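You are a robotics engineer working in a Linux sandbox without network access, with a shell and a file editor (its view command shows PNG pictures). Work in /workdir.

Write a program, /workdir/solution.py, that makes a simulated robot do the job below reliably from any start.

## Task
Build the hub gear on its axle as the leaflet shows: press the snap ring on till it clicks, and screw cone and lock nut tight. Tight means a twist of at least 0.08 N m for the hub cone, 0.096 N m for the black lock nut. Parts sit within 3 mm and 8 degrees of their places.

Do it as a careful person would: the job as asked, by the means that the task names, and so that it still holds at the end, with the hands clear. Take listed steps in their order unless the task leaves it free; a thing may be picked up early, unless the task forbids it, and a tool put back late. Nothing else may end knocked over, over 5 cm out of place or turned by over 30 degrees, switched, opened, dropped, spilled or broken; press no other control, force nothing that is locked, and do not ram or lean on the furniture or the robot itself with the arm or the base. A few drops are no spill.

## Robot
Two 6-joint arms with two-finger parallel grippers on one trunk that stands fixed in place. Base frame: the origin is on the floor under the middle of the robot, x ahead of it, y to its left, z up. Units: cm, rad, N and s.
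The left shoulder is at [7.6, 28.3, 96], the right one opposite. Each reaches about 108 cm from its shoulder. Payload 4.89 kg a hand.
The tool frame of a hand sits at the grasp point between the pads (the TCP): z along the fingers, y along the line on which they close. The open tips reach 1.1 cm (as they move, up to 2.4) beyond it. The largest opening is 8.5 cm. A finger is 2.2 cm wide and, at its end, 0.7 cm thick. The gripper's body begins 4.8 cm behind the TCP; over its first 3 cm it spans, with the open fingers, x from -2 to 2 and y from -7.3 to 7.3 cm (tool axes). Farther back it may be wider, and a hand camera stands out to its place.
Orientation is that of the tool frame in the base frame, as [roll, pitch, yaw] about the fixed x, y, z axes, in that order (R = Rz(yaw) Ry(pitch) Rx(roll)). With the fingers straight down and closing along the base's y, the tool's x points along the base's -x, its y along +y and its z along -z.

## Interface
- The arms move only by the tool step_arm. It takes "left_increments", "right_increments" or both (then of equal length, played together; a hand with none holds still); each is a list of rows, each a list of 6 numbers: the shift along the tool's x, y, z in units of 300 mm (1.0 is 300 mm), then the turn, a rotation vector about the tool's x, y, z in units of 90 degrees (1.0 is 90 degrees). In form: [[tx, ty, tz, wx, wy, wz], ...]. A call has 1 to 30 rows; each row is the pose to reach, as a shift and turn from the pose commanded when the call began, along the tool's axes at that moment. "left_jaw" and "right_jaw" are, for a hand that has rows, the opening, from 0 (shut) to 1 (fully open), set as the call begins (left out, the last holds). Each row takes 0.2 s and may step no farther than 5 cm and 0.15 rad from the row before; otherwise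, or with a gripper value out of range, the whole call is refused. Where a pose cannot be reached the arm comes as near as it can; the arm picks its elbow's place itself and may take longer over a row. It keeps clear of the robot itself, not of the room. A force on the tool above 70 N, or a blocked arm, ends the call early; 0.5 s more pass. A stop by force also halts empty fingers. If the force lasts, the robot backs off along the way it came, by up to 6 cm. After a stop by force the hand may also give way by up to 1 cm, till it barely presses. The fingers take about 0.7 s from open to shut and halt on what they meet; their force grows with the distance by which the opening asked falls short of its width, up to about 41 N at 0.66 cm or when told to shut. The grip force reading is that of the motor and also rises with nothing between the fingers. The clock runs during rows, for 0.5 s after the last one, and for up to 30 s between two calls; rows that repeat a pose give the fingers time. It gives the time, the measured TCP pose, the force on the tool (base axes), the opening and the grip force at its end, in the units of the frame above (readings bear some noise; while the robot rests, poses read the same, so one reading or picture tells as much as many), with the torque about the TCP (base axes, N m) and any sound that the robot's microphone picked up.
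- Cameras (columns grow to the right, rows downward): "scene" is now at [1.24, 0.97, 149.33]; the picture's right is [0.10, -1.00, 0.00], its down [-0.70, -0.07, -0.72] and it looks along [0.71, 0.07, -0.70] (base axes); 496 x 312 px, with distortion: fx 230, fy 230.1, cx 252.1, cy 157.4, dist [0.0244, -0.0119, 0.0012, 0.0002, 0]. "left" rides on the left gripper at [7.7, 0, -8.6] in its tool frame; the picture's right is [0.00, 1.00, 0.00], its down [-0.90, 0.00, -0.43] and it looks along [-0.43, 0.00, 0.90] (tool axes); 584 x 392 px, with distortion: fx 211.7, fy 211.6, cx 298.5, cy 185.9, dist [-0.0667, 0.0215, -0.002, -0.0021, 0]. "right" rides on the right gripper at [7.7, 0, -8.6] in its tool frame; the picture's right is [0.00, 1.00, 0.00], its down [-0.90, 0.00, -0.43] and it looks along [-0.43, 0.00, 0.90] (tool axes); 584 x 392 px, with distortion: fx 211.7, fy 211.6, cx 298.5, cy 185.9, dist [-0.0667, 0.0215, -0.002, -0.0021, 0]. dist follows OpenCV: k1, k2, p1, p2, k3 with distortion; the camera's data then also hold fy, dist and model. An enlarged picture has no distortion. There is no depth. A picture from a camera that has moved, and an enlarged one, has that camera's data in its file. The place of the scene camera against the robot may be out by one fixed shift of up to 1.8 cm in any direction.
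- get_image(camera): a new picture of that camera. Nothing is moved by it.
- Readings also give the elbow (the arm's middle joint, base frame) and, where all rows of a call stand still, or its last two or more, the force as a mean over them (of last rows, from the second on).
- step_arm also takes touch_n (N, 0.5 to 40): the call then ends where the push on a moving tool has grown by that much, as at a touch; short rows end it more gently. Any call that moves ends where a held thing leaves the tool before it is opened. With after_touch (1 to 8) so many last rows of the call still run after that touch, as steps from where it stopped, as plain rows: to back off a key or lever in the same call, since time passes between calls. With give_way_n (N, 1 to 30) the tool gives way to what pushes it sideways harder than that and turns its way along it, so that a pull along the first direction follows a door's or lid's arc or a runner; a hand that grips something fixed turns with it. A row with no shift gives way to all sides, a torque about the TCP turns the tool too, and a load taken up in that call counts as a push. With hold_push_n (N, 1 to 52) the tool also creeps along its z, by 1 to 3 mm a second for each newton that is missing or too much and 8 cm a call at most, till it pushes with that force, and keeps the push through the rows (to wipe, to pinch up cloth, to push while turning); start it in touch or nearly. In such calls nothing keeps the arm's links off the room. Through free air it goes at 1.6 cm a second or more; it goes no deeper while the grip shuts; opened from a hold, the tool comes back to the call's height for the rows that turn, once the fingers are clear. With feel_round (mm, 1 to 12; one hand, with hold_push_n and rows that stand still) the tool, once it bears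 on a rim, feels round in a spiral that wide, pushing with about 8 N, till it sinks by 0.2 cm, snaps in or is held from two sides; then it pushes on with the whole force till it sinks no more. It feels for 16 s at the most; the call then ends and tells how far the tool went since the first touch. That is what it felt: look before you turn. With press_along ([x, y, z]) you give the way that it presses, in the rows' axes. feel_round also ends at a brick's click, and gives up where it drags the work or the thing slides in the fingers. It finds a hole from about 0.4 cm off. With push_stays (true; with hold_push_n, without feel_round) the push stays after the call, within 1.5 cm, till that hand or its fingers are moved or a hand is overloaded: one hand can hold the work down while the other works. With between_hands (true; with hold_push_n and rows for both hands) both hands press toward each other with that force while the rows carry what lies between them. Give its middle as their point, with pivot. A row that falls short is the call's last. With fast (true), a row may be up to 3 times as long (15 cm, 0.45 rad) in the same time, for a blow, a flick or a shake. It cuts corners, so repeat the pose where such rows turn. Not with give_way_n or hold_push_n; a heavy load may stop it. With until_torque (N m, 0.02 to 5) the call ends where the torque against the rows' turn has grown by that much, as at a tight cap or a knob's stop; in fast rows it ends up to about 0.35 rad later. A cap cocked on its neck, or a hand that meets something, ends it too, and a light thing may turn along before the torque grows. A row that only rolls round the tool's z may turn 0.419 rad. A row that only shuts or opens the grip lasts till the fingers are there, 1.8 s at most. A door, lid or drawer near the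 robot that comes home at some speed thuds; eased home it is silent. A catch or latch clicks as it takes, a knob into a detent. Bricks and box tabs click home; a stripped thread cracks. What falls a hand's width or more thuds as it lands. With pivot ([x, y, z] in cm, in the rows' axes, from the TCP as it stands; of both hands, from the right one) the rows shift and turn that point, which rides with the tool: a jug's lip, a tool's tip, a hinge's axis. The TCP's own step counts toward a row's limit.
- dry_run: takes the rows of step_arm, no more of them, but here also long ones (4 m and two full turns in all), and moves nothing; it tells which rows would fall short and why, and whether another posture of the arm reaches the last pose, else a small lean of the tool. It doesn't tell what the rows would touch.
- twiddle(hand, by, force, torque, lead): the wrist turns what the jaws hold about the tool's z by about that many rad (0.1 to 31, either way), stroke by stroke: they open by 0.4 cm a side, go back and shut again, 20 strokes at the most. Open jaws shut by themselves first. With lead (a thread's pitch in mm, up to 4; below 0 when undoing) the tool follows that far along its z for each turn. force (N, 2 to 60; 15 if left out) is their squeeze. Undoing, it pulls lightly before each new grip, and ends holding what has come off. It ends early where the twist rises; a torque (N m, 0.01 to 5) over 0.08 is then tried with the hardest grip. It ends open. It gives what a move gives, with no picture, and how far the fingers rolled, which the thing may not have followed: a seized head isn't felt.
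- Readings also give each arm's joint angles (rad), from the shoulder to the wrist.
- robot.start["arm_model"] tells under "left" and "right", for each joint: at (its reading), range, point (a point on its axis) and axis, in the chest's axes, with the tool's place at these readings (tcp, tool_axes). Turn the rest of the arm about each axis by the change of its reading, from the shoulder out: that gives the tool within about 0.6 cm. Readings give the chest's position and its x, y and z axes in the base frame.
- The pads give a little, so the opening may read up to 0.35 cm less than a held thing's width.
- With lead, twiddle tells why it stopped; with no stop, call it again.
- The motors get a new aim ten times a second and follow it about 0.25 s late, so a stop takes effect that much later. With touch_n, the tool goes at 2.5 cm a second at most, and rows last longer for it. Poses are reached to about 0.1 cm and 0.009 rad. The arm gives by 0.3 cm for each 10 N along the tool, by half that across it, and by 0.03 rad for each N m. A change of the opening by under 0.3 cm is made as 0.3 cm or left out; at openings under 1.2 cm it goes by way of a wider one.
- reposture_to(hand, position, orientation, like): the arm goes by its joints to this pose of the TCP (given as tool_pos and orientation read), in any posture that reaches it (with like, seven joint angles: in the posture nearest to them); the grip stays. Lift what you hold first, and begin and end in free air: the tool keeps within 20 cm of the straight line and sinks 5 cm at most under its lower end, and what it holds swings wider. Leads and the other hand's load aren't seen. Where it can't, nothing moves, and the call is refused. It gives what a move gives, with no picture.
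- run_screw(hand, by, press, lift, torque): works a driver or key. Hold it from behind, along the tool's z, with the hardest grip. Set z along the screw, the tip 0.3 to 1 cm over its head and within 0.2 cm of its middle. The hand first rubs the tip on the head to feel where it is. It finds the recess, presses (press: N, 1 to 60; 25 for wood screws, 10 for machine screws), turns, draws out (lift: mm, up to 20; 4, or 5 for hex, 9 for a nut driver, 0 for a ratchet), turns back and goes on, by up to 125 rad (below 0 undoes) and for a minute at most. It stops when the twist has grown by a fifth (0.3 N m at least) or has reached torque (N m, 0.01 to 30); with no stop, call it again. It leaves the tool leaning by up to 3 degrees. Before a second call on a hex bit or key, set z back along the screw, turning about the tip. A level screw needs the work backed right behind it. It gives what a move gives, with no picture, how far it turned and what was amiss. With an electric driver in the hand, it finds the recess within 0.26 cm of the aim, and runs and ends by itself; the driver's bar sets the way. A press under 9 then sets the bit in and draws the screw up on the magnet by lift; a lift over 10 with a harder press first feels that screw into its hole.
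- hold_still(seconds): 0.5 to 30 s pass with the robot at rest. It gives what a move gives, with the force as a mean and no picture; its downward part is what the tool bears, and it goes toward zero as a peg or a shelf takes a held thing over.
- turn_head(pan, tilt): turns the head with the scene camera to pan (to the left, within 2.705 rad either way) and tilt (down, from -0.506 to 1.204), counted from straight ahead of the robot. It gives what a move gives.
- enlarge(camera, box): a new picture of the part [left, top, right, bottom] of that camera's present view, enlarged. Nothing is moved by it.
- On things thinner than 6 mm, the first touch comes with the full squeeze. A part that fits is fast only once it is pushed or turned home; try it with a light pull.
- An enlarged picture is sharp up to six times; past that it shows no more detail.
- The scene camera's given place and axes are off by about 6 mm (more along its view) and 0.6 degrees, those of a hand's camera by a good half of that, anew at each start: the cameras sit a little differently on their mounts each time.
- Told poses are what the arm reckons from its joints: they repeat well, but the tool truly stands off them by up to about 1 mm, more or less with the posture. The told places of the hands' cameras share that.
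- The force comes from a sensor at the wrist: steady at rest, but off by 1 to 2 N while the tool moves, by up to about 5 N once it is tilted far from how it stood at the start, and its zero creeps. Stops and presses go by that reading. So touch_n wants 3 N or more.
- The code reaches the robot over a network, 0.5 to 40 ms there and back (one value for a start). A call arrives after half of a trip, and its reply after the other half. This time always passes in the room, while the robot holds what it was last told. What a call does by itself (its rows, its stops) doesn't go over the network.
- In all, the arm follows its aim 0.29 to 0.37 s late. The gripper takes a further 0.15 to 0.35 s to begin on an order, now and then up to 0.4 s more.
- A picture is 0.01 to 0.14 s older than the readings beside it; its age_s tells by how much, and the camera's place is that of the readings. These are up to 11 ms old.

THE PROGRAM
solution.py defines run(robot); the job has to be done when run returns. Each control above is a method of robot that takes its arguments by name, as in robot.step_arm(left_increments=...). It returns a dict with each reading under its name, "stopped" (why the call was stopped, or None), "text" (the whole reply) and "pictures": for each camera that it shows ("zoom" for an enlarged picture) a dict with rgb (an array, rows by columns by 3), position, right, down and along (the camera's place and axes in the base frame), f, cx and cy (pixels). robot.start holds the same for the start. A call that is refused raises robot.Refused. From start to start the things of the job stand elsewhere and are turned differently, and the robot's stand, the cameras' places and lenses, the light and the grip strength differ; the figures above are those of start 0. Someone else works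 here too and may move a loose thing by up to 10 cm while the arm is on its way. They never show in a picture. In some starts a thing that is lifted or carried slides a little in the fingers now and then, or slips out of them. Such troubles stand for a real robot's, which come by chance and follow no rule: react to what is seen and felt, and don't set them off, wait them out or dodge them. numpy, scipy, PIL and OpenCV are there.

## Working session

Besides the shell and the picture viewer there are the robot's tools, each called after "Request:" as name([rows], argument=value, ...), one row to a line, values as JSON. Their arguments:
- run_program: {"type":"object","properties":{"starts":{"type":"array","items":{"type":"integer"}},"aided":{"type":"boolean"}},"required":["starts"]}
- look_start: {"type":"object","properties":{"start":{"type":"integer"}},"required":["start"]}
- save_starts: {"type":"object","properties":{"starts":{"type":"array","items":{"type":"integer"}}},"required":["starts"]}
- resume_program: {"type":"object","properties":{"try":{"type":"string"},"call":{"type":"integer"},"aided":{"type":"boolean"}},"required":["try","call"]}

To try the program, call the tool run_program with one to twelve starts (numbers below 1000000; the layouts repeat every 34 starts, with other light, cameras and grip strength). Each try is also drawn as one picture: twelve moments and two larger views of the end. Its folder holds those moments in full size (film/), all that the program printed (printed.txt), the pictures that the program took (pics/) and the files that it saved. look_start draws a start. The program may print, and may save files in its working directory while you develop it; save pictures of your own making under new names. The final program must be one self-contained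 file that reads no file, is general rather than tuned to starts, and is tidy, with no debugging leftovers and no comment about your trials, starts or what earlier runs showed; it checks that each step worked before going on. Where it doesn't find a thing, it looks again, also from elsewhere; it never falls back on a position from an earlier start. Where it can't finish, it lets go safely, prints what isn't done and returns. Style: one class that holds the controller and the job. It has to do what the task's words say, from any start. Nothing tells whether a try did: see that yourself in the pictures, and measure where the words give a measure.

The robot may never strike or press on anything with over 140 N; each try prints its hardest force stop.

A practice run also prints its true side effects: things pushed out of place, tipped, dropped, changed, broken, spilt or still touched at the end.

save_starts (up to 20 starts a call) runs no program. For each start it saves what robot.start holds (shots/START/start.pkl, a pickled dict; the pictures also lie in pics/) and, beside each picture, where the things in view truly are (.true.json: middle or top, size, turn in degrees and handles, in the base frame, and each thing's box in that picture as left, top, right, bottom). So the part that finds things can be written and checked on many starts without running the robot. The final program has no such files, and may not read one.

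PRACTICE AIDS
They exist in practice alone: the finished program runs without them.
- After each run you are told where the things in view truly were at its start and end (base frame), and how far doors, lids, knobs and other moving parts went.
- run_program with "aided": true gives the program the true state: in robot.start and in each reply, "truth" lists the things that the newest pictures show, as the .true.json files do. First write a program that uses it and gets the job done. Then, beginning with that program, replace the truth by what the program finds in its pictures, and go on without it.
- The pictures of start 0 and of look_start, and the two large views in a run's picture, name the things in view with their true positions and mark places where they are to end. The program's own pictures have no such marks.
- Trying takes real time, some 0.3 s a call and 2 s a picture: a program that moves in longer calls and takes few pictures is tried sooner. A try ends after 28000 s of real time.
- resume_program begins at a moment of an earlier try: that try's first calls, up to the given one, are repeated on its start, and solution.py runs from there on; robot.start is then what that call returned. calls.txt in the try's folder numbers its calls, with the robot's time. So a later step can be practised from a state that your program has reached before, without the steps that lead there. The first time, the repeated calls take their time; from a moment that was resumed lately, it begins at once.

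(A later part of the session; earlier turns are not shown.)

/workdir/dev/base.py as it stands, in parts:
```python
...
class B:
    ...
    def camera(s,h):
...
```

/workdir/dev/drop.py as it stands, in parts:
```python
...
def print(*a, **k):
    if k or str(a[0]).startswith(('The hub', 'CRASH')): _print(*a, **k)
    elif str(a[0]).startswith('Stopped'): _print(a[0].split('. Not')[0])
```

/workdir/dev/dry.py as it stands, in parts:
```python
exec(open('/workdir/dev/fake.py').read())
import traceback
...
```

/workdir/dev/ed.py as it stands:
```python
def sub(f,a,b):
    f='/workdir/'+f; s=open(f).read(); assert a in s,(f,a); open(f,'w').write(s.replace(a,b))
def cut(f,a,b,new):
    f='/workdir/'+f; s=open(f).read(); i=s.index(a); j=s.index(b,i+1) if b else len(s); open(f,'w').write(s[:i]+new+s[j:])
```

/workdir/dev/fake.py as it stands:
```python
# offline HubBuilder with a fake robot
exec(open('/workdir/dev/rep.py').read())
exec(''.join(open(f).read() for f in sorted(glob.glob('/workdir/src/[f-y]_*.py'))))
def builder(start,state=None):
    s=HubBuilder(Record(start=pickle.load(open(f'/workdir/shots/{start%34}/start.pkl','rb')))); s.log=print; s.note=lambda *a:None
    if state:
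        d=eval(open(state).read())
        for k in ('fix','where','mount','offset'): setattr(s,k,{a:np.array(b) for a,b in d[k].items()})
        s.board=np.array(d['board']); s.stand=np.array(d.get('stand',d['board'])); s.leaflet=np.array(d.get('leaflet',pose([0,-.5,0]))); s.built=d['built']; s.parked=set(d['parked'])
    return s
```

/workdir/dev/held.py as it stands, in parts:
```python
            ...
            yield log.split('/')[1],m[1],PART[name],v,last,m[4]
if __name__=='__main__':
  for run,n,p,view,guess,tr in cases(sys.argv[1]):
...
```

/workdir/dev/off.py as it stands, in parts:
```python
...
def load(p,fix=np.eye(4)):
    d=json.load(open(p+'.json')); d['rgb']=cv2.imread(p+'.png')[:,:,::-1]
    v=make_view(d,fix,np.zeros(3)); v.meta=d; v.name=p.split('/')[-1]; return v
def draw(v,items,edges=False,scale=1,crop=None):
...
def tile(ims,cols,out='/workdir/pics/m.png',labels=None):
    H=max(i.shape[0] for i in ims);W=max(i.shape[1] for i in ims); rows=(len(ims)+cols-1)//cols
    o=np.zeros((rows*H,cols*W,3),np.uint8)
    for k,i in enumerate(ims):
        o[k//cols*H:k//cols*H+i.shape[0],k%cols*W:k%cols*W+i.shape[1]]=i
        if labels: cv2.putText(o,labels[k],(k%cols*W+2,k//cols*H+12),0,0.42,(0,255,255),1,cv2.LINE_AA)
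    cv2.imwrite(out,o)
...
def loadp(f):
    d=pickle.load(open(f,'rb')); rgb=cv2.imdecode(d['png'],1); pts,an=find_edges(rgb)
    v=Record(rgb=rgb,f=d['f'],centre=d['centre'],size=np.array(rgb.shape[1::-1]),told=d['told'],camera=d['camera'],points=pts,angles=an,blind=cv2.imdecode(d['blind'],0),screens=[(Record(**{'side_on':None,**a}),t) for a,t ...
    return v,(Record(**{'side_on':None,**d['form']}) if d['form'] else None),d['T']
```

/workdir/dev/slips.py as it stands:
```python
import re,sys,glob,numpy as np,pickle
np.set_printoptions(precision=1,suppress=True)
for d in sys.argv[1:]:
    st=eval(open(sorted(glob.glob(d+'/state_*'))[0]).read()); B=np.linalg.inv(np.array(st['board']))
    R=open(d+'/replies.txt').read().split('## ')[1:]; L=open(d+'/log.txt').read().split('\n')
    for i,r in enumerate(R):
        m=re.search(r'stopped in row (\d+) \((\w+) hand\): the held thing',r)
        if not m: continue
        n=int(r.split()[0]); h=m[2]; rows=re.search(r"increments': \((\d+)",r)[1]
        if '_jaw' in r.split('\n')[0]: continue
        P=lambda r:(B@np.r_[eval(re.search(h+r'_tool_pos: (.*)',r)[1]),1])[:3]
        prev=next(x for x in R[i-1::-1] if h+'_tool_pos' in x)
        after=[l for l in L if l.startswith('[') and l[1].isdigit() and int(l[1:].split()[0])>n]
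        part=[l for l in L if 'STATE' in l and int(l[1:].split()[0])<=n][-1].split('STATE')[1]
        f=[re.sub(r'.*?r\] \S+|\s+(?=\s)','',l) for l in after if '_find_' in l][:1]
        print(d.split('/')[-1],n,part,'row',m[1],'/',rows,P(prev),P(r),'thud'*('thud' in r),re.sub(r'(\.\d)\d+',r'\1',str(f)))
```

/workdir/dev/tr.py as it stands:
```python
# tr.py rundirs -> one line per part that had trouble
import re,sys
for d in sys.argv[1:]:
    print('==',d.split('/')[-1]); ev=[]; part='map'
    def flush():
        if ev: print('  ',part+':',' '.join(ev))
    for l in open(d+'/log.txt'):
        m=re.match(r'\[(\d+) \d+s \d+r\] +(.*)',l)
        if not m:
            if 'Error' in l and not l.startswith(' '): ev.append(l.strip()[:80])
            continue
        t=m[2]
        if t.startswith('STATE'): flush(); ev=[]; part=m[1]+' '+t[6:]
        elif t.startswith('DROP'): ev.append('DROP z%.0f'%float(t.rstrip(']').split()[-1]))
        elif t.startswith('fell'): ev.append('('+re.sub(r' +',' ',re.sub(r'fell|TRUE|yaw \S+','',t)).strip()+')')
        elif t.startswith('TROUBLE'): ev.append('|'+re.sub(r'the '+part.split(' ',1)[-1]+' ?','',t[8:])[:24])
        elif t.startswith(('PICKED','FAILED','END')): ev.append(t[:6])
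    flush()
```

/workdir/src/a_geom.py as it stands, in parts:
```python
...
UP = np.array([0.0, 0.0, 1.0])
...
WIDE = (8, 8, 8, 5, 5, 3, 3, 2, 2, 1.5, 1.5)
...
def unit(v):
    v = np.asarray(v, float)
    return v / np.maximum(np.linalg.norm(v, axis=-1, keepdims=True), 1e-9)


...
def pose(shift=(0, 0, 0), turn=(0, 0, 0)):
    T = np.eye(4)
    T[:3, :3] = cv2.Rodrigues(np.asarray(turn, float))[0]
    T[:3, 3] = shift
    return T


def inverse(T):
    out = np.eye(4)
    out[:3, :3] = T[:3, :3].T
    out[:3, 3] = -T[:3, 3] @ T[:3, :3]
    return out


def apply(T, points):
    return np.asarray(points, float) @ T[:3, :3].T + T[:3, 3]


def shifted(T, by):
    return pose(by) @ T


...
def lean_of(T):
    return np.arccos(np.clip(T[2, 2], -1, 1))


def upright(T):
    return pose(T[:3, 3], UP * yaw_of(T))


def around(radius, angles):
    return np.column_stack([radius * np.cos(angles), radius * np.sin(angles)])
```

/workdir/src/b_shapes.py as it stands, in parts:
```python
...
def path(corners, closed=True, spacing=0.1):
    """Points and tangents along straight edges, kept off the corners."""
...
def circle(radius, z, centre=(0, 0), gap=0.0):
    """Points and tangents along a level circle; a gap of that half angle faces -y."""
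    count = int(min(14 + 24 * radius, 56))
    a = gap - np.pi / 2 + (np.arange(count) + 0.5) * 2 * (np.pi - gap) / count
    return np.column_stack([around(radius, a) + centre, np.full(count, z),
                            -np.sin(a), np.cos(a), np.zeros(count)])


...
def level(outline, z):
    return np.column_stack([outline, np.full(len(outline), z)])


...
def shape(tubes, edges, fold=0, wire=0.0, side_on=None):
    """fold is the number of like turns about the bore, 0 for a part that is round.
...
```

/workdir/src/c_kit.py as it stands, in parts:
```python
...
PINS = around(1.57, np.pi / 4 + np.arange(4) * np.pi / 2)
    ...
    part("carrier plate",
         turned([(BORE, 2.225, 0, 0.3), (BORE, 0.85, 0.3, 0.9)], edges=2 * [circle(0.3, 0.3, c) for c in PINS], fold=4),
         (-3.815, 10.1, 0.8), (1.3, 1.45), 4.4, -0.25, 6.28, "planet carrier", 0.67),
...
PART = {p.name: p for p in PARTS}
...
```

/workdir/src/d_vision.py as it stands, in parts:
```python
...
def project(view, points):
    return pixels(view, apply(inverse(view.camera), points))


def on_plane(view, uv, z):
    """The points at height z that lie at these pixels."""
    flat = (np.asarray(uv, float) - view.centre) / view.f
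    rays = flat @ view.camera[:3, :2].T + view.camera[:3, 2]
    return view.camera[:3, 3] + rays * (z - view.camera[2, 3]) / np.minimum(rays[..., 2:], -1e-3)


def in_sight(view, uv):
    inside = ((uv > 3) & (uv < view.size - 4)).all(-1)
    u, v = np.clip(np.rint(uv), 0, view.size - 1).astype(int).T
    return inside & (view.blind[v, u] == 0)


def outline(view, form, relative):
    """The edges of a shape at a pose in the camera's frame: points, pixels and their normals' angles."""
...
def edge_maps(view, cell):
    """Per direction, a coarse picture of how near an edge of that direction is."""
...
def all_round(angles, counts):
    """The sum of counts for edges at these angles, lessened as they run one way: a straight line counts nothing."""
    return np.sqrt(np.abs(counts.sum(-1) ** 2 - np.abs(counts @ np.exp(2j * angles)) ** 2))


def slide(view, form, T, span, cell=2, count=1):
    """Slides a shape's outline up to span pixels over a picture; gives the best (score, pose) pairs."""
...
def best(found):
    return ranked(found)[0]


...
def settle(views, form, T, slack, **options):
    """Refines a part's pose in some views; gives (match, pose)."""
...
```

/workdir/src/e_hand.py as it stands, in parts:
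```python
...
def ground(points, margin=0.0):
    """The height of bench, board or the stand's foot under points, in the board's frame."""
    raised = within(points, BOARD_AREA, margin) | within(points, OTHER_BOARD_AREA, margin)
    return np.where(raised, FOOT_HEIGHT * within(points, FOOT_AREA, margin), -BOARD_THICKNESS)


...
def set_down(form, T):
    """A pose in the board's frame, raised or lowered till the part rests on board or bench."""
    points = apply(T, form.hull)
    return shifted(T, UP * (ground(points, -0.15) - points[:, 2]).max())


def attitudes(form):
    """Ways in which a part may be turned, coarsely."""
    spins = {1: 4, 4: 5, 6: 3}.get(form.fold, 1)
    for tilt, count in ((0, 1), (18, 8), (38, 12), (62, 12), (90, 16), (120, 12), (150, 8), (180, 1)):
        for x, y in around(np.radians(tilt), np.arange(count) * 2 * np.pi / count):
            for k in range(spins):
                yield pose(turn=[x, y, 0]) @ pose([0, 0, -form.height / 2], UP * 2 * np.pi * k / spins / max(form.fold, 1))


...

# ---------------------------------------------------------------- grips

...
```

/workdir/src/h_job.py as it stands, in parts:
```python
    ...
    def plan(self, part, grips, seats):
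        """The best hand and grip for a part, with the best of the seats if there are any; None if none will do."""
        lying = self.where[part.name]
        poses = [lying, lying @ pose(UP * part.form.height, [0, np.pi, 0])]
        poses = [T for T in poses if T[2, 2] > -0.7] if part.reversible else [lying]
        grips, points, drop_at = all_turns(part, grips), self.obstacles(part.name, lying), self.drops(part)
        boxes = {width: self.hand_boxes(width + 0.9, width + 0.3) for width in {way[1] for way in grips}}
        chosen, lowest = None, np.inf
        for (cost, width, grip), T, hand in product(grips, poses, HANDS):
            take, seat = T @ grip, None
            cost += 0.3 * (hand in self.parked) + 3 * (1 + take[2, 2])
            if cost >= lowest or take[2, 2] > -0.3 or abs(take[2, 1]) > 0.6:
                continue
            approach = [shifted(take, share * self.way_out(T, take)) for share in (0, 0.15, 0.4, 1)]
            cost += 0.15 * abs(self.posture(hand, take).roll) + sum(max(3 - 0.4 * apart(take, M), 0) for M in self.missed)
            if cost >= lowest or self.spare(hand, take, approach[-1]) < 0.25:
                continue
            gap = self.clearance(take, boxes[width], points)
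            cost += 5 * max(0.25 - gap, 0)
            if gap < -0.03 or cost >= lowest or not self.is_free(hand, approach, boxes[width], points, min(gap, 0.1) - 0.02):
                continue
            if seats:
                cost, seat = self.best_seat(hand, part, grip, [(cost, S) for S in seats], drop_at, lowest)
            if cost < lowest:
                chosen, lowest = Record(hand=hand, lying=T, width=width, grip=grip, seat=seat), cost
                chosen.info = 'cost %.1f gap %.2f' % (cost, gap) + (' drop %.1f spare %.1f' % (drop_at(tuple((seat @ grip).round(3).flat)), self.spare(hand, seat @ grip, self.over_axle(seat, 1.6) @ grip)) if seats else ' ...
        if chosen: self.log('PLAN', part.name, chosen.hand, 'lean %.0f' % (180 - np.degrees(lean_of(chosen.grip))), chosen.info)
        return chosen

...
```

```bash
cd /workdir && python3 dev/tr.py runs/021_start* | cut -c1-330; cat dev/rep.py | head -40
```

```text
== 021_start1
   94 sun gear: DROP z14 ([2.21 5.17] z [0. 1.] tilt 0) |it slipped out of the fi
   256 gear ring: DROP z15 ([1.51 7.48] z [0. 2.2] tilt 0) |it slipped out of the fi
   418 ball cage: DROP z16 ([ 3.37 -19.19] z [0.8 1.3] tilt 0) |it slipped out of the fi |is not to be found ValueError: max() iterable argument is empty
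== 021_start11
   69 planet carrier: DROP z10 ([ 3.45 10.82] z [0. 2.7] tilt 0) |it slipped out of the fi
   152 planet gear 2: DROP z5 ([-10.11 13.12] z [0.4 1.4] tilt 0) |it slipped out of the fi
   210 planet gear 4: |it slipped out of the fi |is not to be found
   373 clutch: DROP z5 ([-3.17 17.46] z [0.6 1.5] tilt 0) |it slipped out of the fi |it slipped out of the fi
   624 hub cone: DROP z8 ([-14.73 -11.68] z [-1.6 1.3] tilt 121) |it slipped out of the fi |could not be taken to th
   765 lock washer: DROP z8 ([-11.41 -23.03] z [0.8 1.3] tilt 5) |it slipped out of the fi
   805 lock nut: END 19
== 021_start13
   192 carrier plate: DROP z6 ([-4.09 9.31] z [-0.2 3.2] tilt 32) |it slipped out of the fi |it slipped out of the fi |does not sit right |slipped out of the finge |the planet carrier is no |the planet carrier is no END 6
   343 clutch spring: DROP z14 ([-6.97 14.54] z [0. 1.4] tilt 0) |it slipped out of the fi PICKED
   400 spring collar: DROP z14 ([-0.86 6.56] z [0. 0.4] tilt 180) |it slipped out of the fi PICKED
   453 ball ring: DROP z7 ([ 3.18 -10.55] z [0. 1.3] tilt 0) |it slipped out of the fi PICKED
   492 ball cage: DROP z5 ([ 2.77 -19.26] z [-0.1 2.3] tilt 21) |it slipped out of the fi PICKED
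   548 snap ring: DROP z12 () |it slipped out of the fi PICKED
   581 hub cone: DROP z15 () |it slipped out of the fi |no grip |no grip |no grip |no grip |no grip FAILED
== 021_start14
   70 planet carrier: DROP z5 ([ 3.63 10.83] z [0. 2.7] tilt 0) |it slipped out of the fi
   257 clutch: DROP z16 ([-3.14 17.44] z [0.6 1.5] tilt 0) |it slipped out of the fi |cannot be brought onto t
   386 clutch spring: DROP z15 ([-2.68 4.02] z [2.2 3.6] tilt 0) |it slipped out of the fi
   454 spring collar: DROP z16 ([-6.58 24.21] z [0. 0.4] tilt 180) |it slipped out of the fi
   536 ball cage: DROP z16 ([-3.82 -8.32] z [-0.1 1.7] tilt 168) |it slipped out of the fi
   624 hub sprocket: DROP z12 ([ -8.88 -10.73] z [-0.3 2.8] tilt 14) |it slipped out of the fi
   791 lock nut: END 19
== 021_start15
   132 planet gear 2: DROP z5 ([-10.13 13.03] z [0.4 1.4] tilt 0) |it slipped out of the fi
   256 clutch: DROP z14 ([0.48 6.81] z [0. 0.9] tilt 0) |it slipped out of the fi
   318 clutch spring: DROP z3 ([ 9.62 22.37] z [-1.2 0.3] tilt 90) |it slipped out of the fi |is not to be found |could not be taken to th |could not be taken to th |could not be taken to th |could not be taken to th END 9
   525 driver: DROP z3 ([ 9.29 -28.85] z [-2. 3.] tilt 25) |it slipped out of the fi |the robot refused a move PICKED
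   592 hub cone: DROP z14 ([-10.31 -17.38] z [0. 1.3] tilt 0) |it slipped out of the fi PICKED
   653 lock washer: DROP z5 ([-10.84 -21.89] z [-0.2 1.5] tilt 36) |it slipped out of the fi PICKED
== 021_start18
   190 carrier plate: DROP z11 ([-5.14 7.51] z [0. 0.9] tilt 0) |it slipped out of the fi
   335 ball ring: DROP z14 ([7.04 1.05] z [-0.1 1.6] tilt 2) |it slipped out of the fi
   451 hub sprocket: DROP z14 ([-4.15 -6.96] z [-0.6 2.9] tilt 161) |it slipped out of the fi |could not be taken to th |could not be taken to th |could not be taken to th |could not be taken to th |could not be taken to th END 14
== 021_start3
   69 planet carrier: DROP z15 ([ 7.23 16.33] z [-0.7 3.7] tilt 12) |it slipped out of the fi
   153 planet gear 1: |it slipped out of the fi
   227 planet gear 4: DROP z5 ([-10.23 23.12] z [0.4 1.4] tilt 0) |it slipped out of the fi
   266 carrier plate: DROP z6 ([-3.9 9.7] z [-0.2 3.3] tilt 32) |it slipped out of the fi
   308 gear ring: DROP z5 ([-0.18 31.05] z [0. 2.2] tilt 0) |it slipped out of the fi |slipped out of the finge
   457 ball cage: DROP z16 ([ 1.04 -14.74] z [0. 0.5] tilt 0) |it slipped out of the fi |could not be taken to th
   546 driver: |it slipped out of the fi
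   747 lock nut: DROP z4 () |it slipped out of the fi |does not go on END 19
== 021_start4
   69 planet carrier: DROP z15 ([0.13 7.22] z [-0.9 5. ] tilt 25) |it slipped out of the fi
   235 carrier plate: DROP z15 ([-3.81 10.1 ] z [0.8 1.7] tilt 0) |it slipped out of the fi
   451 hub sprocket: DROP z15 ([ -6.98 -11.58] z [0.5 1.4] tilt 0) |it slipped out of the fi
   508 snap ring: DROP z5 () |it slipped out of the fi
   650 lock nut: DROP z12 () |it slipped out of the fi END 19
== 021_start5
   94 sun gear: DROP z14 ([ 4.3 17.06] z [0.4 1.4] tilt 0) |it slipped out of the fi |is not to be found
   254 planet gear 2: |it slipped out of the fi
   462 ball cage: DROP z11 ([ 2.19 -18.62] z [-0.4 2.5] tilt 21) |it slipped out of the fi
   501 driver: DROP z5 ([ 3.11 -27.68] z [0. 2.3] tilt 0) |it slipped out of the fi
   552 hub sprocket: DROP z5 ([ -7.11 -11.67] z [0.5 1.4] tilt 0) |it slipped out of the fi
   591 snap ring: DROP z15 () |it slipped out of the fi
   653 hub cone: DROP z10 ([ 8.81 -24.28] z [-1.9 1.6] tilt 120) |it slipped out of the fi |could not be taken to th |could not be taken to th |could not be taken to th |could not be taken to th |could not be taken to th END 16
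== 021_start6
   94 sun gear: DROP z15 ([2.86 3.31] z [2.2 3.2] tilt 0) |it slipped out of the fi
   194 planet gear 3: DROP z14 ([-5.18 6.56] z [0. 1.] tilt 180) |it slipped out of the fi |is not to be found
   311 planet gear 4: DROP z15 ([-5.74 13.54] z [0. 1.] tilt 0) |it slipped out of the fi
   375 carrier plate: |something is in the way 
   450 clutch spring: |could not be taken to th
   497 spring collar: DROP z14 ([1.42 4.05] z [2.2 2.6] tilt 0) |it slipped out of the fi ValueError: max() iterable argument is empty
== 021_start7
   69 planet carrier: DROP z14 ([ 9.7 24.36] z [-1.4 2.1] tilt 6) |it slipped out of the fi |could not be taken to th |could not be taken to th |could not be taken to th |could not be taken to th |could not be taken to th END 0
   155 planet gear 3: DROP z5 ([-10.21 18.18] z [0.4 1.4] tilt 0) |it slipped out of the fi PICKED
   188 gear ring: DROP z5 ([-1.72 29.14] z [0. 2.2] tilt 0) |it slipped out of the fi PICKED
   236 clutch spring: DROP z14 ([-15.55 13. ] z [-1.4 0.5] tilt 90) |it slipped out of the fi |no grip |no grip |no grip |no grip |no grip FAILED
   404 ball ring: DROP z7 ([ 3.17 -10.81] z [-0.2 2.8] tilt 16) |it slipped out of the fi PICKED
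   444 hub sprocket: DROP z5 ([ -7.12 -11.62] z [0.5 1.4] tilt 0) |it slipped out of the fi |there is no room to set  FAILED RuntimeError: there is no room to set the hub sprocket down RuntimeError: there is no room to set the hub sprocket down RuntimeError: there is no room to set the hub sprocket down
== 021_start9
   190 carrier plate: DROP z11 ([-4.14 7.15] z [0. 0.9] tilt 0) |it slipped out of the fi
   248 gear ring: |slipped out of the finge DROP z7 ([ 8.55 26.23] z [-1.5 3.2] tilt 21) |it slipped out of the fi
   346 clutch spring: DROP z15 ([-6.62 31.21] z [0. 1.5] tilt 90) |it slipped out of the fi
   475 driver: DROP z15 ([ 12.5 -18.23] z [-0.9 1.4] tilt 0) |it slipped out of the fi |is not to be found |is not to be found |is not to be found
   687 hub sprocket: |the driver is not where  |the driver is not where  |the driver is not where  |the driver is not where  |the driver is not where  END 14
   796 snap ring: DROP z5 ([ -5.83 -20.4 ] z [-0.2 2.2] tilt 20) |it slipped out of the fi PICKED
   833 hub cone: DROP z10 ([-10.34 -18.37] z [0. 1.3] tilt 0) |it slipped out of the fi PICKED
   876 lock washer: DROP z5 ([-10.97 -20.94] z [0. 0.2] tilt 0) |it slipped out of the fi |is not gripped as meant |is not gripped as meant |is not gripped as meant |is not gripped as meant |is not gripped as meant FAILED
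exec(open('/workdir/dev/off.py').read())
import re
def replies(run):
    out=[]
    for blk in open(run+'/replies.txt').read().split('## ')[1:]:
        L=blk.strip().split('\n'); n,c,a=L[0].split(' ',2); d=dict(n=int(n),control=c,args=eval(a),other=[])
        for l in L[1:]:
            k,_,v=l.partition(': ')
            try: d[k]=eval(v)
            except Exception: d['other'].append(l)
        out.append(d)
    return out
def tool(d,h): return pose(d[h+'_tool_pos'],Rotation.from_euler('xyz',d[h+'_orientation']).as_rotvec())
def tb(k):
    tr=json.load(open(glob.glob(f'/workdir/shots/{k}/pics/*scene.true.json')[0])); tr=tr if isinstance(tr,list) else tr['things']
    A=[];Q=[]
    for p in LANDMARKS:
        c=[t for t in tr if t['name']==p.name]
        if c: A.append(p.home[:2,3]);Q.append(c[0]['centre'][:2])
    A=np.array(A);Q=np.array(Q);a=A-A.mean(0);b=Q-Q.mean(0);th=np.arctan2((a[:,0]*b[:,1]-a[:,1]*b[:,0]).sum(),(a*b).sum())
    return pose([*Q.mean(0),75.2],UP*th)@pose([*-A.mean(0),0])

def tiles(run):
    V=[loadp(f)[0] for f in sorted(glob.glob(run+'/*tile.pkl'))]
    st=eval(open(sorted(glob.glob(run+'/state_*'),key=os.path.getmtime)[0]).read())
    for v in V:
        h=min(HANDS,key=lambda h:np.abs((inverse(v.told)@v.camera-st['fix'][h])[:3,:3]).sum())
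        blind_fingers(v,v.camera@inverse(np.array(st['mount'][h])@st['fix'][h]),8.5)
    return V,st
def truths(k):
    th={}
    for f in glob.glob(f'/workdir/shots/{k%34}/pics/*.true.json'):
        for t in json.load(open(f))['things']: th[t['name']]=t
    return th
```

```bash
cd /workdir && python3 dev/slips.py runs/017_start* runs/018_start* runs/019_start* runs/020_start* runs/021_start* 2>&1 | cut -c1-200; df -h . | tail -1; cat runs/021_start11/printed.txt | tail -5 | cut -c1-300; ls runs/021_start11 | grep -v pkl | head -40
```

```text
017_start2 120  planet gear 1 row 9 / 18 [-10.1   8.1   6.8] [-8.3  7.  17.5]  [' 0.0 [-9.6 7.5 -0.0] 0.0']
017_start2 154  planet gear 1 row 16 / 25 [-10.1   8.1   6.8] [-4.2  4.5 17.4] thud [' 0.6 [-5.6 5.3 0.0] 0.0']
018_start10 173  planet gear 4 row 5 / 20 [-10.1  23.    6.9] [-10.1  23.   15.1]  [' 0.8 [-10.1 23.1 0.3] 0.4']
021_start11 219  planet gear 4 row 15 / 20 [-9.8 23.1  7. ] [-1.9  6.  17.6] thud [' 0.0 [-3.2 4.9 -0.0] 0.0']
021_start11 420  clutch row 8 / 30 [-2.7 17.6  6.5] [-2.6 16.9 16.9] thud [' 0.3 [-3.3 17.4 0.1] 0.0']
021_start13 221  carrier plate row 8 / 30 [-4.2  8.3  6.4] [-7.6  8.4 21.2] thud [' 0.1 [-8.0 8.7 0.9] 10.1']
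021_start13 294  carrier plate row 6 / 13 [ 0.1 -0.1  9. ] [ 0.1 -0.1 12.1]  [' 0.4 [-10.6 0.2 0.5] 0.6']
021_start3 162  planet gear 1 row 7 / 19 [-10.2   8.1   6.8] [-10.1   8.1  17.5] thud [' 0.6 [-10.1 8.2 0.4] 1.6']
021_start3 563  driver row 4 / 30 [ 11.2 -31.    5.9] [ 10.2 -31.   11.9]  [' 0.8 [ 10.8 -32.4 -1.1 ] 0.0']
021_start5 263  planet gear 2 row 4 / 16 [-10.5  13.2   6.8] [-10.5  13.1  14.5]  [' 0.8 [-10.2 13.1 0.4] 0.2']
021_start9 262  gear ring row 7 / 7 [ 9.5 26.3  2.5] [ 9.5 26.5  5.7]  [' 0.7 [ 8.7 26.2 -0.3] 17.7']
021_start9 794  hub sprocket row 6 / 7 [-9.1 -5.5 17.4] [-9.  -5.5  6.7]  [' 0.8 [ -5.8 -20.5 0.7] 20.1']
/dev/vda        252G  6.3G   75G   8% /
The hub is built.
calls.txt
film
film.png
log.txt
pics
printed.txt
replies.txt
solution.py
state_114.txt
state_133.txt
state_152.txt
state_191.txt
state_210.txt
state_327.txt
state_347.txt
state_373.txt
state_465.txt
state_490.txt
state_509.txt
state_535.txt
state_554.txt
state_580.txt
state_599.txt
state_624.txt
state_69.txt
state_765.txt
state_805.txt
```

```bash
cd /workdir
cat > dev/finds.py <<'E'
# finds.py [filter] -> re-run recognise on saved find groups
exec(open('/workdir/dev/fake.py').read())
def groups(run):
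    fs=sorted(glob.glob(run+'/*_find_*.pkl'),key=lambda f:int(os.path.basename(f).split('_')[0])); G=[]
    for f in fs:
        d=pickle.load(open(f,'rb')); key=(d['score'],d['T'].tobytes())
        if G and G[-1][0]==key: G[-1][1].append(f)
        else: G.append((key,[f]))
    return [g for _,g in G]
def group(g):
    V=[loadp(f)[0] for f in g]; name=V[0].name.split('_',2)[2].replace('_',' '); B=V[0].meta['board']
    p=tri([(v,v.size/2) for v in V]) if len(V)>1 else on_plane(V[0],V[0].size/2,B[2,3]+.6)
    return V,PART[name],B,apply(inverse(B),p)[:2]
def true_of(V,part,B,spot):
    c=[t for t in (V[-1].meta['truth'] or []) if t['name']==part.name.rstrip(' 1234')]
    if not c: return None
    t=min(c,key=lambda t:np.linalg.norm(apply(inverse(B),t['centre'])[:2]-spot)); return apply(inverse(B),t['centre']),t['tilt']
if __name__=='__main__':
  for run in sorted(glob.glob('runs/021_start*')):
    for g in groups(run):
        V,part,B,spot=group(g); tr=true_of(V,part,B,spot); T0=V[0].meta['T']
        m=apply(inverse(B)@T0,UP*part.form.height/2)
        print(run[9:],V[0].name,len(V),'%.2f'%V[0].meta['score'],'lean %.0f'%np.degrees(lean_of(T0)),tr and 'off-spot %.1f err %.2f z %.1f tilt %s'%(np.linalg.norm(tr[0][:2]-spot),np.linalg.norm((tr[0]-m)[:2]),tr[0][2],tr[1]))
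E
python3 dev/finds.py > /tmp/finds0.txt; wc -l /tmp/finds0.txt; sed 's/_find//; s/start//; s/off-spot/o/' /tmp/finds0.txt | awk '{ if ($4<0.6 || $10>0.15) print }' | cut -c1-100
```

```text
238 /tmp/finds0.txt
1 046_sun_gear 3 0.16 lean 0 o 5.7 err 4.88 z 0.5 tilt 0
1 049_sun_gear 3 0.37 lean 0 o 0.1 err 0.05 z 0.5 tilt 0
1 095_gear_ring 3 0.26 lean 5 o 7.7 err 7.56 z 1.1 tilt 0
1 113_clutch_spring 3 0.59 lean 0 o 0.1 err 0.02 z 0.7 tilt 0
1 139_ball_cage 3 0.02 lean 0 o 5.9 err 4.11 z 1.1 tilt 0
1 142_ball_cage 3 0.24 lean 17 o 0.3 err 0.08 z 1.1 tilt 0
1 145_ball_cage 3 0.10 lean 0 o 18.1 err 17.82 z 1.1 tilt 0
1 148_ball_cage 3 0.28 lean 11 o 0.2 err 0.09 z 1.1 tilt 0
11 033_planet_carrier 3 0.55 lean 0 o 0.1 err 0.04 z 1.5 tilt 0
11 038_planet_carrier 3 0.57 lean 0 o 0.1 err 0.02 z 1.5 tilt 0
11 078_planet_gear_4 3 0.01 lean 0 o 4.6 err 5.14 z 2.3 tilt 0
11 081_planet_gear_4 3 0.02 lean 0 o 5.6 err 5.31 z 5.9 tilt 0
11 084_planet_gear_4 3 0.02 lean 0 o 3.6 err 3.73 z 5.9 tilt 0
11 087_planet_gear_4 3 0.05 lean 0 o 5.1 err 5.01 z 5.9 tilt 0
11 104_gear_ring 3 0.59 lean 0 o 0.0 err 0.12 z 1.2 tilt 0
11 115_clutch 3 0.31 lean 3 o 0.1 err 0.09 z 1.1 tilt 0
11 118_clutch 3 0.35 lean 11 o 0.1 err 0.09 z 1.1 tilt 0
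11 123_clutch 3 0.32 lean 0 o 0.7 err 0.16 z 1.1 tilt 0
11 191_hub_cone 3 0.10 lean 0 o 1.7 err 0.39 z -0.1 tilt 121
11 194_hub_cone 3 0.55 lean 121 o 0.8 err 0.02 z -0.1 tilt 121
11 212_lock_washer 3 0.48 lean 15 o 0.2 err 0.07 z 1.1 tilt 5
13 079_carrier_plate 3 0.12 lean 10 o 2.6 err 2.08 z 0.7 tilt 168
13 082_carrier_plate 3 0.44 lean 11 o 0.1 err 0.17 z 0.7 tilt 168
13 105_carrier_plate 3 0.46 lean 1 o 0.2 err 0.10 z 0.5 tilt 180
13 112_clutch_spring 3 0.51 lean 0 o 0.1 err 0.04 z 0.8 tilt 0
13 117_clutch_spring 3 0.22 lean 0 o 4.6 err 4.57 z 0.8 tilt 0
13 120_clutch_spring 3 0.54 lean 0 o 0.1 err 0.03 z 0.8 tilt 0
13 127_spring_collar 3 0.00 lean 0 o 6.6 err 5.96 z 0.3 tilt 180
13 147_ball_cage 3 0.14 lean 116 o 3.5 err 2.28 z 1.2 tilt 21
13 167_hub_cone 3 0.00 lean 0 None
13 170_hub_cone 3 0.55 lean 23 None
13 173_hub_cone 3 0.55 lean 24 None
13 176_hub_cone 3 0.53 lean 24 None
13 179_hub_cone 3 0.55 lean 24 None
13 182_hub_cone 3 0.54 lean 23 None
14 033_planet_carrier 3 0.50 lean 0 o 0.2 err 0.06 z 1.5 tilt 0
14 038_planet_carrier 3 0.56 lean 0 o 0.3 err 0.09 z 1.5 tilt 0
14 094_clutch 3 0.02 lean 0 o 5.7 err 6.42 z 1.1 tilt 0
14 097_clutch 3 0.30 lean 15 o 0.2 err 0.19 z 1.1 tilt 0
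14 100_clutch 3 0.13 lean 86 o 21.6 err 21.48 z 1.1 tilt 0
14 103_clutch 3 0.35 lean 10 o 0.1 err 0.15 z 1.1 tilt 0
14 117_clutch_spring 3 0.48 lean 0 o 0.2 err 0.10 z 0.8 tilt 0
14 124_clutch_spring 3 0.23 lean 87 o 4.8 err 5.78 z 3.0 tilt 0
14 127_clutch_spring 3 0.49 lean 0 o 0.4 err 0.04 z 3.0 tilt 0
14 138_spring_collar 3 0.00 lean 0 o 4.2 err 3.75 z 0.3 tilt 180
14 161_ball_cage 3 0.02 lean 0 o 12.6 err 11.90 z 0.9 tilt 168
14 164_ball_cage 3 0.42 lean 12 o 0.2 err 0.03 z 0.9 tilt 168
15 033_planet_carrier 3 0.58 lean 0 o 0.1 err 0.18 z 1.4 tilt 0
15 083_gear_ring 3 0.74 lean 0 o 0.1 err 0.16 z 1.1 tilt 0
15 096_clutch 3 0.04 lean 0 o 6.8 err 5.59 z 0.4 tilt 0
15 099_clutch 3 0.59 lean 0 o 0.2 err 0.17 z 0.4 tilt 0
15 108_clutch_spring 3 0.50 lean 0 o 0.2 err 0.22 z -0.5 tilt 0
15 113_clutch_spring 3 0.22 lean 89 o 1.7 err 0.40 z -0.5 tilt 90
15 116_clutch_spring 3 0.26 lean 91 o 0.2 err 0.16 z -0.5 tilt 90
15 119_clutch_spring 3 0.26 lean 90 o 0.1 err 0.25 z -0.5 tilt 90
15 124_clutch_spring 3 0.37 lean 72 o 24.3 err 25.23 z -0.5 tilt 90
15 127_clutch_spring 3 0.11 lean 78 o 25.2 err 24.42 z -0.5 tilt 90
15 130_clutch_spring 3 0.29 lean 88 o 0.2 err 0.24 z -0.5 tilt 90
15 133_clutch_spring 3 0.25 lean 91 o 0.2 err 0.15 z -0.5 tilt 90
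15 136_clutch_spring 3 0.33 lean 90 o 0.2 err 0.20 z -0.5 tilt 90
15 139_clutch_spring 3 0.30 lean 87 o 0.2 err 0.22 z -0.5 tilt 90
15 162_hub_cone 3 0.10 lean 111 o 7.7 err 7.28 z 0.6 tilt 0
15 172_lock_washer 3 0.07 lean 0 o 6.7 err 8.38 z 0.6 tilt 36
15 175_lock_washer 3 0.79 lean 36 o 0.2 err 0.16 z 0.6 tilt 36
18 074_carrier_plate 3 0.14 lean 0 o 2.9 err 2.69 z 0.4 tilt 0
18 101_clutch_spring 3 0.49 lean 0 o 0.0 err 0.07 z -0.5 tilt 0
18 123_ball_ring 3 0.19 lean 22 o 7.2 err 7.29 z 0.8 tilt 2
18 126_ball_ring 3 0.58 lean 0 o 0.3 err 0.08 z 0.8 tilt 2
18 152_hub_sprocket 3 0.17 lean 92 o 11.7 err 12.53 z 1.1 tilt 161
18 155_hub_sprocket 3 0.47 lean 155 o 0.2 err 0.06 z 1.1 tilt 161
18 160_hub_sprocket 3 0.05 lean 0 o 2.1 err 0.78 z 1.2 tilt 159
18 163_hub_sprocket 3 0.56 lean 155 o 0.2 err 0.07 z 1.2 tilt 159
18 168_hub_sprocket 3 0.20 lean 148 o 1.7 err 0.42 z 1.2 tilt 160
18 171_hub_sprocket 3 0.53 lean 157 o 0.2 err 0.03 z 1.2 tilt 160
18 176_hub_sprocket 3 0.03 lean 0 o 2.1 err 1.00 z 1.2 tilt 159
18 179_hub_sprocket 3 0.54 lean 155 o 0.2 err 0.12 z 1.2 tilt 159
18 184_hub_sprocket 3 0.52 lean 162 o 1.7 err 0.09 z 1.1 tilt 160
3 038_planet_carrier 3 0.01 lean 0 o 9.4 err 7.89 z 1.5 tilt 12
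3 041_planet_carrier 3 0.42 lean 13 o 0.1 err 0.02 z 1.5 tilt 12
3 125_clutch_spring 3 0.59 lean 0 o 0.1 err 0.06 z 0.7 tilt 0
3 151_ball_cage 3 0.05 lean 0 o 4.6 err 4.13 z 0.3 tilt 0
3 213_lock_nut 3 0.05 lean 0 None
4 040_planet_carrier 3 0.06 lean 0 o 7.2 err 7.10 z 2.2 tilt 25
4 043_planet_carrier 3 0.59 lean 25 o 0.3 err 0.06 z 2.2 tilt 25
4 084_carrier_plate 3 0.05 lean 1 o 3.8 err 3.14 z 1.3 tilt 0
4 111_clutch_spring 3 0.55 lean 0 o 0.1 err 0.04 z 0.8 tilt 0
4 152_hub_sprocket 3 0.03 lean 0 o 6.1 err 4.41 z 1.0 tilt 0
4 194_lock_nut 3 0.40 lean 14 None
5 044_sun_gear 3 0.02 lean 0 o 3.7 err 5.47 z 0.9 tilt 0
5 047_sun_gear 3 0.30 lean 0 o 0.1 err 0.12 z 0.9 tilt 0
5 050_sun_gear 3 0.04 lean 0 o 20.5 err 20.35 z 0.9 tilt 0
5 053_sun_gear 3 0.31 lean 0 o 0.1 err 0.12 z 0.9 tilt 0
5 058_sun_gear 3 0.24 lean 30 o 17.6 err 17.64 z 0.9 tilt 0
5 061_sun_gear 3 0.48 lean 4 o 0.2 err 0.01 z 0.9 tilt 0
5 120_clutch_spring 3 0.52 lean 0 o 0.1 err 0.06 z 0.7 tilt 0
5 146_ball_cage 3 0.45 lean 20 o 0.1 err 0.06 z 1.1 tilt 21
5 182_snap_ring 3 0.14 lean 90 None
5 199_hub_cone 3 0.00 lean 0 o 4.5 err 3.83 z -0.2 tilt 120
5 202_hub_cone 3 0.52 lean 123 o 0.6 err 0.06 z -0.2 tilt 120
5 205_hub_cone 3 0.57 lean 121 o 0.1 err 0.08 z -0.2 tilt 120
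5 208_hub_cone 3 0.54 lean 120 o 0.2 err 0.07 z -0.2 tilt 120
5 214_hub_cone 3 0.54 lean 121 o 0.1 err 0.07 z -0.2 tilt 120
6 033_planet_carrier 3 0.57 lean 0 o 0.1 err 0.07 z 1.5 tilt 0
6 046_sun_gear 3 0.19 lean 22 o 4.4 err 4.42 z 2.8 tilt 0
6 049_sun_gear 3 0.46 lean 0 o 1.6 err 0.06 z 2.8 tilt 0
6 072_planet_gear_3 3 0.04 lean 0 o 2.9 err 1.38 z 0.6 tilt 180
6 075_planet_gear_3 3 0.14 lean 20 o 0.1 err 0.06 z 0.6 tilt 180
6 078_planet_gear_3 3 0.15 lean 0 o 0.1 err 0.20 z 0.6 tilt 180
6 081_planet_gear_3 3 0.00 lean 0 o 1.1 err 0.85 z 5.9 tilt 0
6 094_planet_gear_4 3 0.06 lean 0 o 2.5 err 1.25 z 0.6 tilt 180
6 097_planet_gear_4 3 0.02 lean 0 o 2.9 err 3.34 z 5.9 tilt 0
6 134_clutch_spring 3 0.38 lean 90 o 0.1 err 0.05 z -0.4 tilt 90
6 139_clutch_spring 3 0.36 lean 91 o 0.6 err 0.12 z 0.8 tilt 90
7 038_planet_carrier 3 0.03 lean 0 o 7.8 err 7.26 z 0.4 tilt 6
7 078_clutch_spring 3 0.01 lean 0 o 4.2 err 3.25 z -0.5 tilt 90
7 081_clutch_spring 3 0.24 lean 89 o 0.1 err 0.06 z -0.5 tilt 90
7 084_clutch_spring 3 0.01 lean 0 o 17.5 err 17.63 z -0.5 tilt 90
7 087_clutch_spring 3 0.33 lean 91 o 0.1 err 0.13 z -0.5 tilt 90
7 090_clutch_spring 3 0.31 lean 88 o 0.1 err 0.13 z -0.5 tilt 90
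7 093_clutch_spring 3 0.28 lean 89 o 0.1 err 0.10 z -0.5 tilt 90
7 096_clutch_spring 3 0.30 lean 90 o 0.0 err 0.04 z -0.5 tilt 90
7 099_clutch_spring 3 0.28 lean 88 o 0.0 err 0.16 z -0.5 tilt 90
7 102_clutch_spring 3 0.31 lean 91 o 0.0 err 0.12 z -0.5 tilt 90
7 105_clutch_spring 3 0.34 lean 91 o 0.2 err 0.11 z -0.5 tilt 90
9 074_carrier_plate 3 0.10 lean 0 o 2.9 err 2.82 z 0.4 tilt 0
9 095_gear_ring 3 0.19 lean 14 o 1.6 err 0.35 z 0.8 tilt 21
9 113_clutch_spring 3 0.56 lean 0 o 0.0 err 0.05 z -0.5 tilt 0
9 118_clutch_spring 3 0.01 lean 0 o 6.1 err 6.68 z 0.7 tilt 90
9 121_clutch_spring 3 0.33 lean 91 o 0.2 err 0.17 z 0.7 tilt 90
9 156_driver 3 0.00 lean 0 o 11.8 err 12.84 z 0.3 tilt 0
9 161_driver 3 0.08 lean 82 o 22.1 err 22.17 z 0.3 tilt 0
9 166_driver 3 0.15 lean 88 o 22.1 err 22.91 z 0.3 tilt 0
9 222_lock_washer 3 0.01 lean 0 o 5.8 err 5.61 z 0.1 tilt 0
```

```bash
cd /workdir && cp -r src src_ctx5 && cat > dev/t.py <<'E'
exec(open('/workdir/dev/ed.py').read())
cut('src/e_hand.py','def attitudes(form):','# ---------------------------------------------------------------- grips','''def spins(form, count):
    """So many turns about the bore, evenly spread over those in which a shape looks different."""
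    return [pose(turn=UP * 2 * np.pi * k / count / form.fold) for k in range(count)] if form.fold else [np.eye(4)]


def flipped(form, T):
    return T @ pose(UP * form.height, [0, np.pi, 0])


def attitudes(form):
    """Ways in which a part may be turned, coarsely."""
    for tilt, count in ((0, 1), (18, 8), (38, 12), (62, 12), (90, 16), (120, 12), (142, 8), (162, 8), (180, 1)):
        for x, y in around(np.radians(tilt), np.arange(count) * 2 * np.pi / count):
            for spin in spins(form, {1: 4, 4: 5, 6: 3}.get(form.fold, 2)):
                yield pose(turn=[x, y, 0]) @ pose([0, 0, -form.height / 2]) @ spin


def at_depth(views, form, T, cell, rises):
    """Moves a pose along the first view's ray, by that one of the rises which suits the other views best."""
    ray = views[0].camera[:3, 3] - apply(T, UP * form.height / 2)
    shifts, total = np.outer(rises, ray / ray[2]), -1e-3 * np.abs(rises)
    for view in views[1:]:
        points, _, angles = outline(view, form, inverse(view.camera) @ T)
        maps = edge_maps(view, cell)
        uv = np.rint(project(view, apply(T, points) + shifts[:, None]) / cell).astype(int)
        u, v = np.moveaxis(np.clip(uv, 0, np.array(maps.shape[:0:-1]) - 1), 2, 0)
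        total += all_round(angles, np.maximum(maps[np.rint(angles * 12 / np.pi).astype(int) % 12, v, u], 0))
    return shifted(T, shifts[total.argmax()])


def recognise(views, board, form, spot, span=1.3):
    """Tries a shape in all attitudes at a spot on the board, also on top of other things; gives (match, pose)."""
    def worth(found):
        shown = sum(len(outline(view, form, inverse(view.camera) @ found[1])[0]) for view in views)
        return (found[0] - 0.02 * lean_of(found[1])) * shown ** 0.35

    def refine(T, rises):
        T = at_depth(views, form, settle(views[:1], form, T, slack, reaches=(3 * cell, 2 * cell, cell))[1], cell, rises)
        return settle(views, form, T, slack, reaches=(4 * cell, 3 * cell, *WIDE))

    point = apply(board, [*spot, ground(spot) + 0.6])
    rim = point + level(around(form.radius, np.arange(12) * np.pi / 6), 0)
    shares = [(in_sight(view, project(view, rim)).mean() * unit(view.camera[:3, 3] - point)[2], view) for view in views]
    views = [view for share, view in ranked(shares)[:4] if share > 0.4]
    if not views:
        return 0.0, pose(point)
    eye = views[0].camera[:3, 3]
    scale = views[0].f / apply(inverse(views[0].camera), point)[2]
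    cell, hits, slack = int(np.clip(scale / 12, 2, 6)), [], [1, 1, 0.4, 0.3, 0.3, 0.3]
    for turn in attitudes(form):
        for score, T in slide(views[0], form, board @ set_down(form, shifted(turn, [*spot, 0])), span * scale, cell):
            ray = eye - apply(T, UP * form.height / 2)
            rise = (board @ set_down(form, inverse(board) @ T) - T)[2, 3]
            hits.append((score - 0.02 * lean_of(T), shifted(T, ray * rise / ray[2])))
    if not hits:
        return 0.0, pose(point)
    starts = [hit for low, high, count in ((0, 4, 5), (0.1, 0.8, 3), (0, 0.1, 2), (2.7, 4, 1))
              for hit in ranked(hit for hit in hits if low <= lean_of(hit[1]) < high)[:count]]
    fits = [refine(T, np.arange(-1.2, 3.0, 0.1)) for _, T in starts]
    T = max(fits, key=worth)[1]
    fits += [refine(side @ spin, np.arange(-0.8, 0.8, 0.1)) for side in (T, flipped(form, T)) for spin in spins(form, 6)]
    if form.wire:
        middle = apply(inverse(board) @ T, UP * form.height / 2)
        for (x, y), spin in product(around(np.pi / 2, np.arange(12) * np.pi / 12), spins(form, 5)):
            T = pose([*middle[:2], ground(middle) + form.radius], [x, y, 0]) @ pose(-UP * form.height / 2) @ spin
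            fits.append(settle(views, form, board @ T, slack, reaches=WIDE))
    score, T = max(fits, key=worth)
    level_poses = [upright(T) if T[2, 2] > 0 else flipped(form, upright(flipped(form, T))), hits[0][1]]
    standing = best(settle(views, form, start, [1, 1, 0.1, 0, 0, 0.3], reaches=(4 * cell, *WIDE))
                    for T in level_poses for start in (T, board @ set_down(form, inverse(board) @ T)))
    return standing if form.wire and abs(T[2, 2]) > 0.9 else max((standing, (score - 0.04, T)), key=worth)


''')
sub('src/c_kit.py','edges=2 * [circle(0.3, 0.3, c) for c in PINS], fold=4)','edges=2 * [circle(0.3, z, c) for c in PINS for z in (0, 0.3)], fold=4)')
E
python3 dev/t.py
cat > dev/findtest.py <<'E'
# findtest.py out [regex]  -> recognise on saved groups, lists the bad ones
__name__='x'
exec(open('/workdir/dev/finds.py').read())
from multiprocessing import Pool
cv2.setNumThreads(1)
def one(g):
    V,part,B,spot=group(g); tr=true_of(V,part,B,spot); t0=time.time()
    off=np.linalg.norm(tr[0][:2]-spot) if tr else -1
    sc,T=recognise(V,B,part.form,spot); m=apply(inverse(B)@T,UP*part.form.height/2); lean=np.degrees(lean_of(T))
    r=dict(n=g[0][14:-4].replace('_find',''),old=V[0].meta['score'],sc=sc,off=off,lean=lean,t=time.time()-t0,T=T,err=0,dz=0,dl=0,moved=np.linalg.norm(m-apply(inverse(B)@V[0].meta['T'],UP*part.form.height/2)))
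    if tr: r.update(err=np.linalg.norm((tr[0]-m)[:2]),dz=m[2]-tr[0][2],dl=min(abs(lean-tr[1]),abs(180-lean-tr[1]) if part.reversible else 999))
    return r
import __main__; __main__.one=one; one.__module__='__main__'
G=[g for run in sorted(glob.glob('runs/02[1-9]_start*')) for g in groups(run) if re.search(sys.argv[2] if len(sys.argv)>2 else '',g[0])]
R=Pool(2).map(one,G,1); pickle.dump(R,open(sys.argv[1],'wb'))
print(len(R),'mean t',np.mean([r['t'] for r in R]),'max',max(r['t'] for r in R))
for r in R:
    pos=0<=r['off']<1.9; good=r['err']<.3 and abs(r['dz'])<.3 and r['dl']<6
    if len(R)<25 or (pos and (not good or r['sc']<.45 or r['sc']<r['old']-.06)) or (r['off']>=1.9 and r['sc']>.25 and not good) or (r['off']<0 and abs(r['sc']-r['old'])>.06):
        print('%-28s old %.2f new %.2f off %.1f err %.2f dz %.2f lean %.0f dl %.0f'%tuple(r[k] for k in ('n','old','sc','off','err','dz','lean','dl')))
E
OMP_NUM_THREADS=1 OPENBLAS_NUM_THREADS=1 timeout 570 python3 dev/findtest.py /tmp/f1.pkl
```

```text
238 mean t 1.945607824485843 max 6.972006559371948
11/191_hub_cone              old 0.10 new 0.10 off 1.7 err 0.39 dz -0.50 lean 0 dl 121
13/157_snap_ring             old 0.67 new 0.75 off -1.0 err 0.00 dz 0.00 lean 0 dl 0
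15/096_clutch                old 0.04 new 0.67 off 6.8 err 5.41 dz 3.27 lean 137 dl 137
15/113_clutch_spring         old 0.22 new 0.26 off 1.7 err 0.22 dz -0.04 lean 91 dl 1
15/116_clutch_spring         old 0.26 new 0.25 off 0.2 err 0.38 dz 0.03 lean 91 dl 1
15/119_clutch_spring         old 0.26 new 0.24 off 0.1 err 0.20 dz -0.02 lean 90 dl 0
15/130_clutch_spring         old 0.29 new 0.30 off 0.2 err 0.14 dz 0.05 lean 90 dl 0
15/133_clutch_spring         old 0.25 new 0.24 off 0.2 err 0.14 dz 0.04 lean 90 dl 0
15/136_clutch_spring         old 0.33 new 0.30 off 0.2 err 0.23 dz -0.03 lean 92 dl 2
15/139_clutch_spring         old 0.30 new 0.24 off 0.2 err 0.18 dz -0.01 lean 90 dl 0
18/123_ball_ring             old 0.19 new 0.42 off 7.2 err 7.00 dz 4.36 lean 10 dl 8
18/155_hub_sprocket          old 0.47 new 0.38 off 0.2 err 0.10 dz 0.60 lean 19 dl 142
18/168_hub_sprocket          old 0.20 new 0.35 off 1.7 err 0.19 dz 0.53 lean 20 dl 140
18/176_hub_sprocket          old 0.03 new 0.37 off 2.1 err 0.29 dz 0.56 lean 21 dl 138
18/184_hub_sprocket          old 0.52 new 0.37 off 1.7 err 0.19 dz 0.63 lean 20 dl 140
4/166_snap_ring              old 0.83 new 0.90 off -1.0 err 0.00 dz 0.00 lean 0 dl 0
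4/194_lock_nut               old 0.40 new 0.73 off -1.0 err 0.00 dz 0.00 lean 0 dl 0
6/046_sun_gear               old 0.19 new 0.30 off 4.4 err 4.42 dz 0.04 lean 38 dl 38
6/134_clutch_spring          old 0.38 new 0.37 off 0.1 err 0.05 dz -0.07 lean 90 dl 0
6/139_clutch_spring          old 0.36 new 0.23 off 0.6 err 0.22 dz -0.10 lean 89 dl 1
7/081_clutch_spring          old 0.24 new 0.40 off 0.1 err 0.10 dz 0.00 lean 91 dl 1
7/087_clutch_spring          old 0.33 new 0.27 off 0.1 err 0.15 dz 0.01 lean 88 dl 2
7/090_clutch_spring          old 0.31 new 0.23 off 0.1 err 0.06 dz 0.05 lean 88 dl 2
7/093_clutch_spring          old 0.28 new 0.27 off 0.1 err 0.05 dz -0.03 lean 88 dl 2
7/096_clutch_spring          old 0.30 new 0.27 off 0.0 err 0.08 dz 0.07 lean 90 dl 0
7/099_clutch_spring          old 0.28 new 0.28 off 0.0 err 0.13 dz -0.02 lean 90 dl 0
7/102_clutch_spring          old 0.31 new 0.28 off 0.0 err 0.10 dz 0.00 lean 90 dl 0
7/105_clutch_spring          old 0.34 new 0.29 off 0.2 err 0.14 dz 0.01 lean 89 dl 1
9/095_gear_ring              old 0.19 new 0.22 off 1.6 err 0.30 dz -0.33 lean 0 dl 21
9/121_clutch_spring          old 0.33 new 0.25 off 0.2 err 0.15 dz -0.00 lean 90 dl 0
```

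```bash
cd /workdir && cat > dev/t.py <<'E'
__name__='x'
exec(open('/workdir/dev/finds.py').read())
R={r['n']:r for r in pickle.load(open('/tmp/f1.pkl','rb'))}
ims=[];lab=[]
for run,n in ((6,134),(9,121),(7,93),(15,119)):
    g=[g for g in groups(f'runs/021_start{run}') if f'/{n:03d}_' in g[0]][0]; V,part,B,spot=group(g); r=R[f'{run}/{n:03d}_clutch_spring']
    for v in V: ims.append(draw(v,[(part.form,r['T'])],crop=330)); lab.append('%d/%d %.2f'%(run,n,r['sc']))
tile([ims[i] for i in (0,3,6,9,1,4,7,10,2,5,8,11)],4,labels=[lab[i] for i in (0,3,6,9,1,4,7,10,2,5,8,11)])
E
python3 dev/t.py
```

```text
(no output)
```

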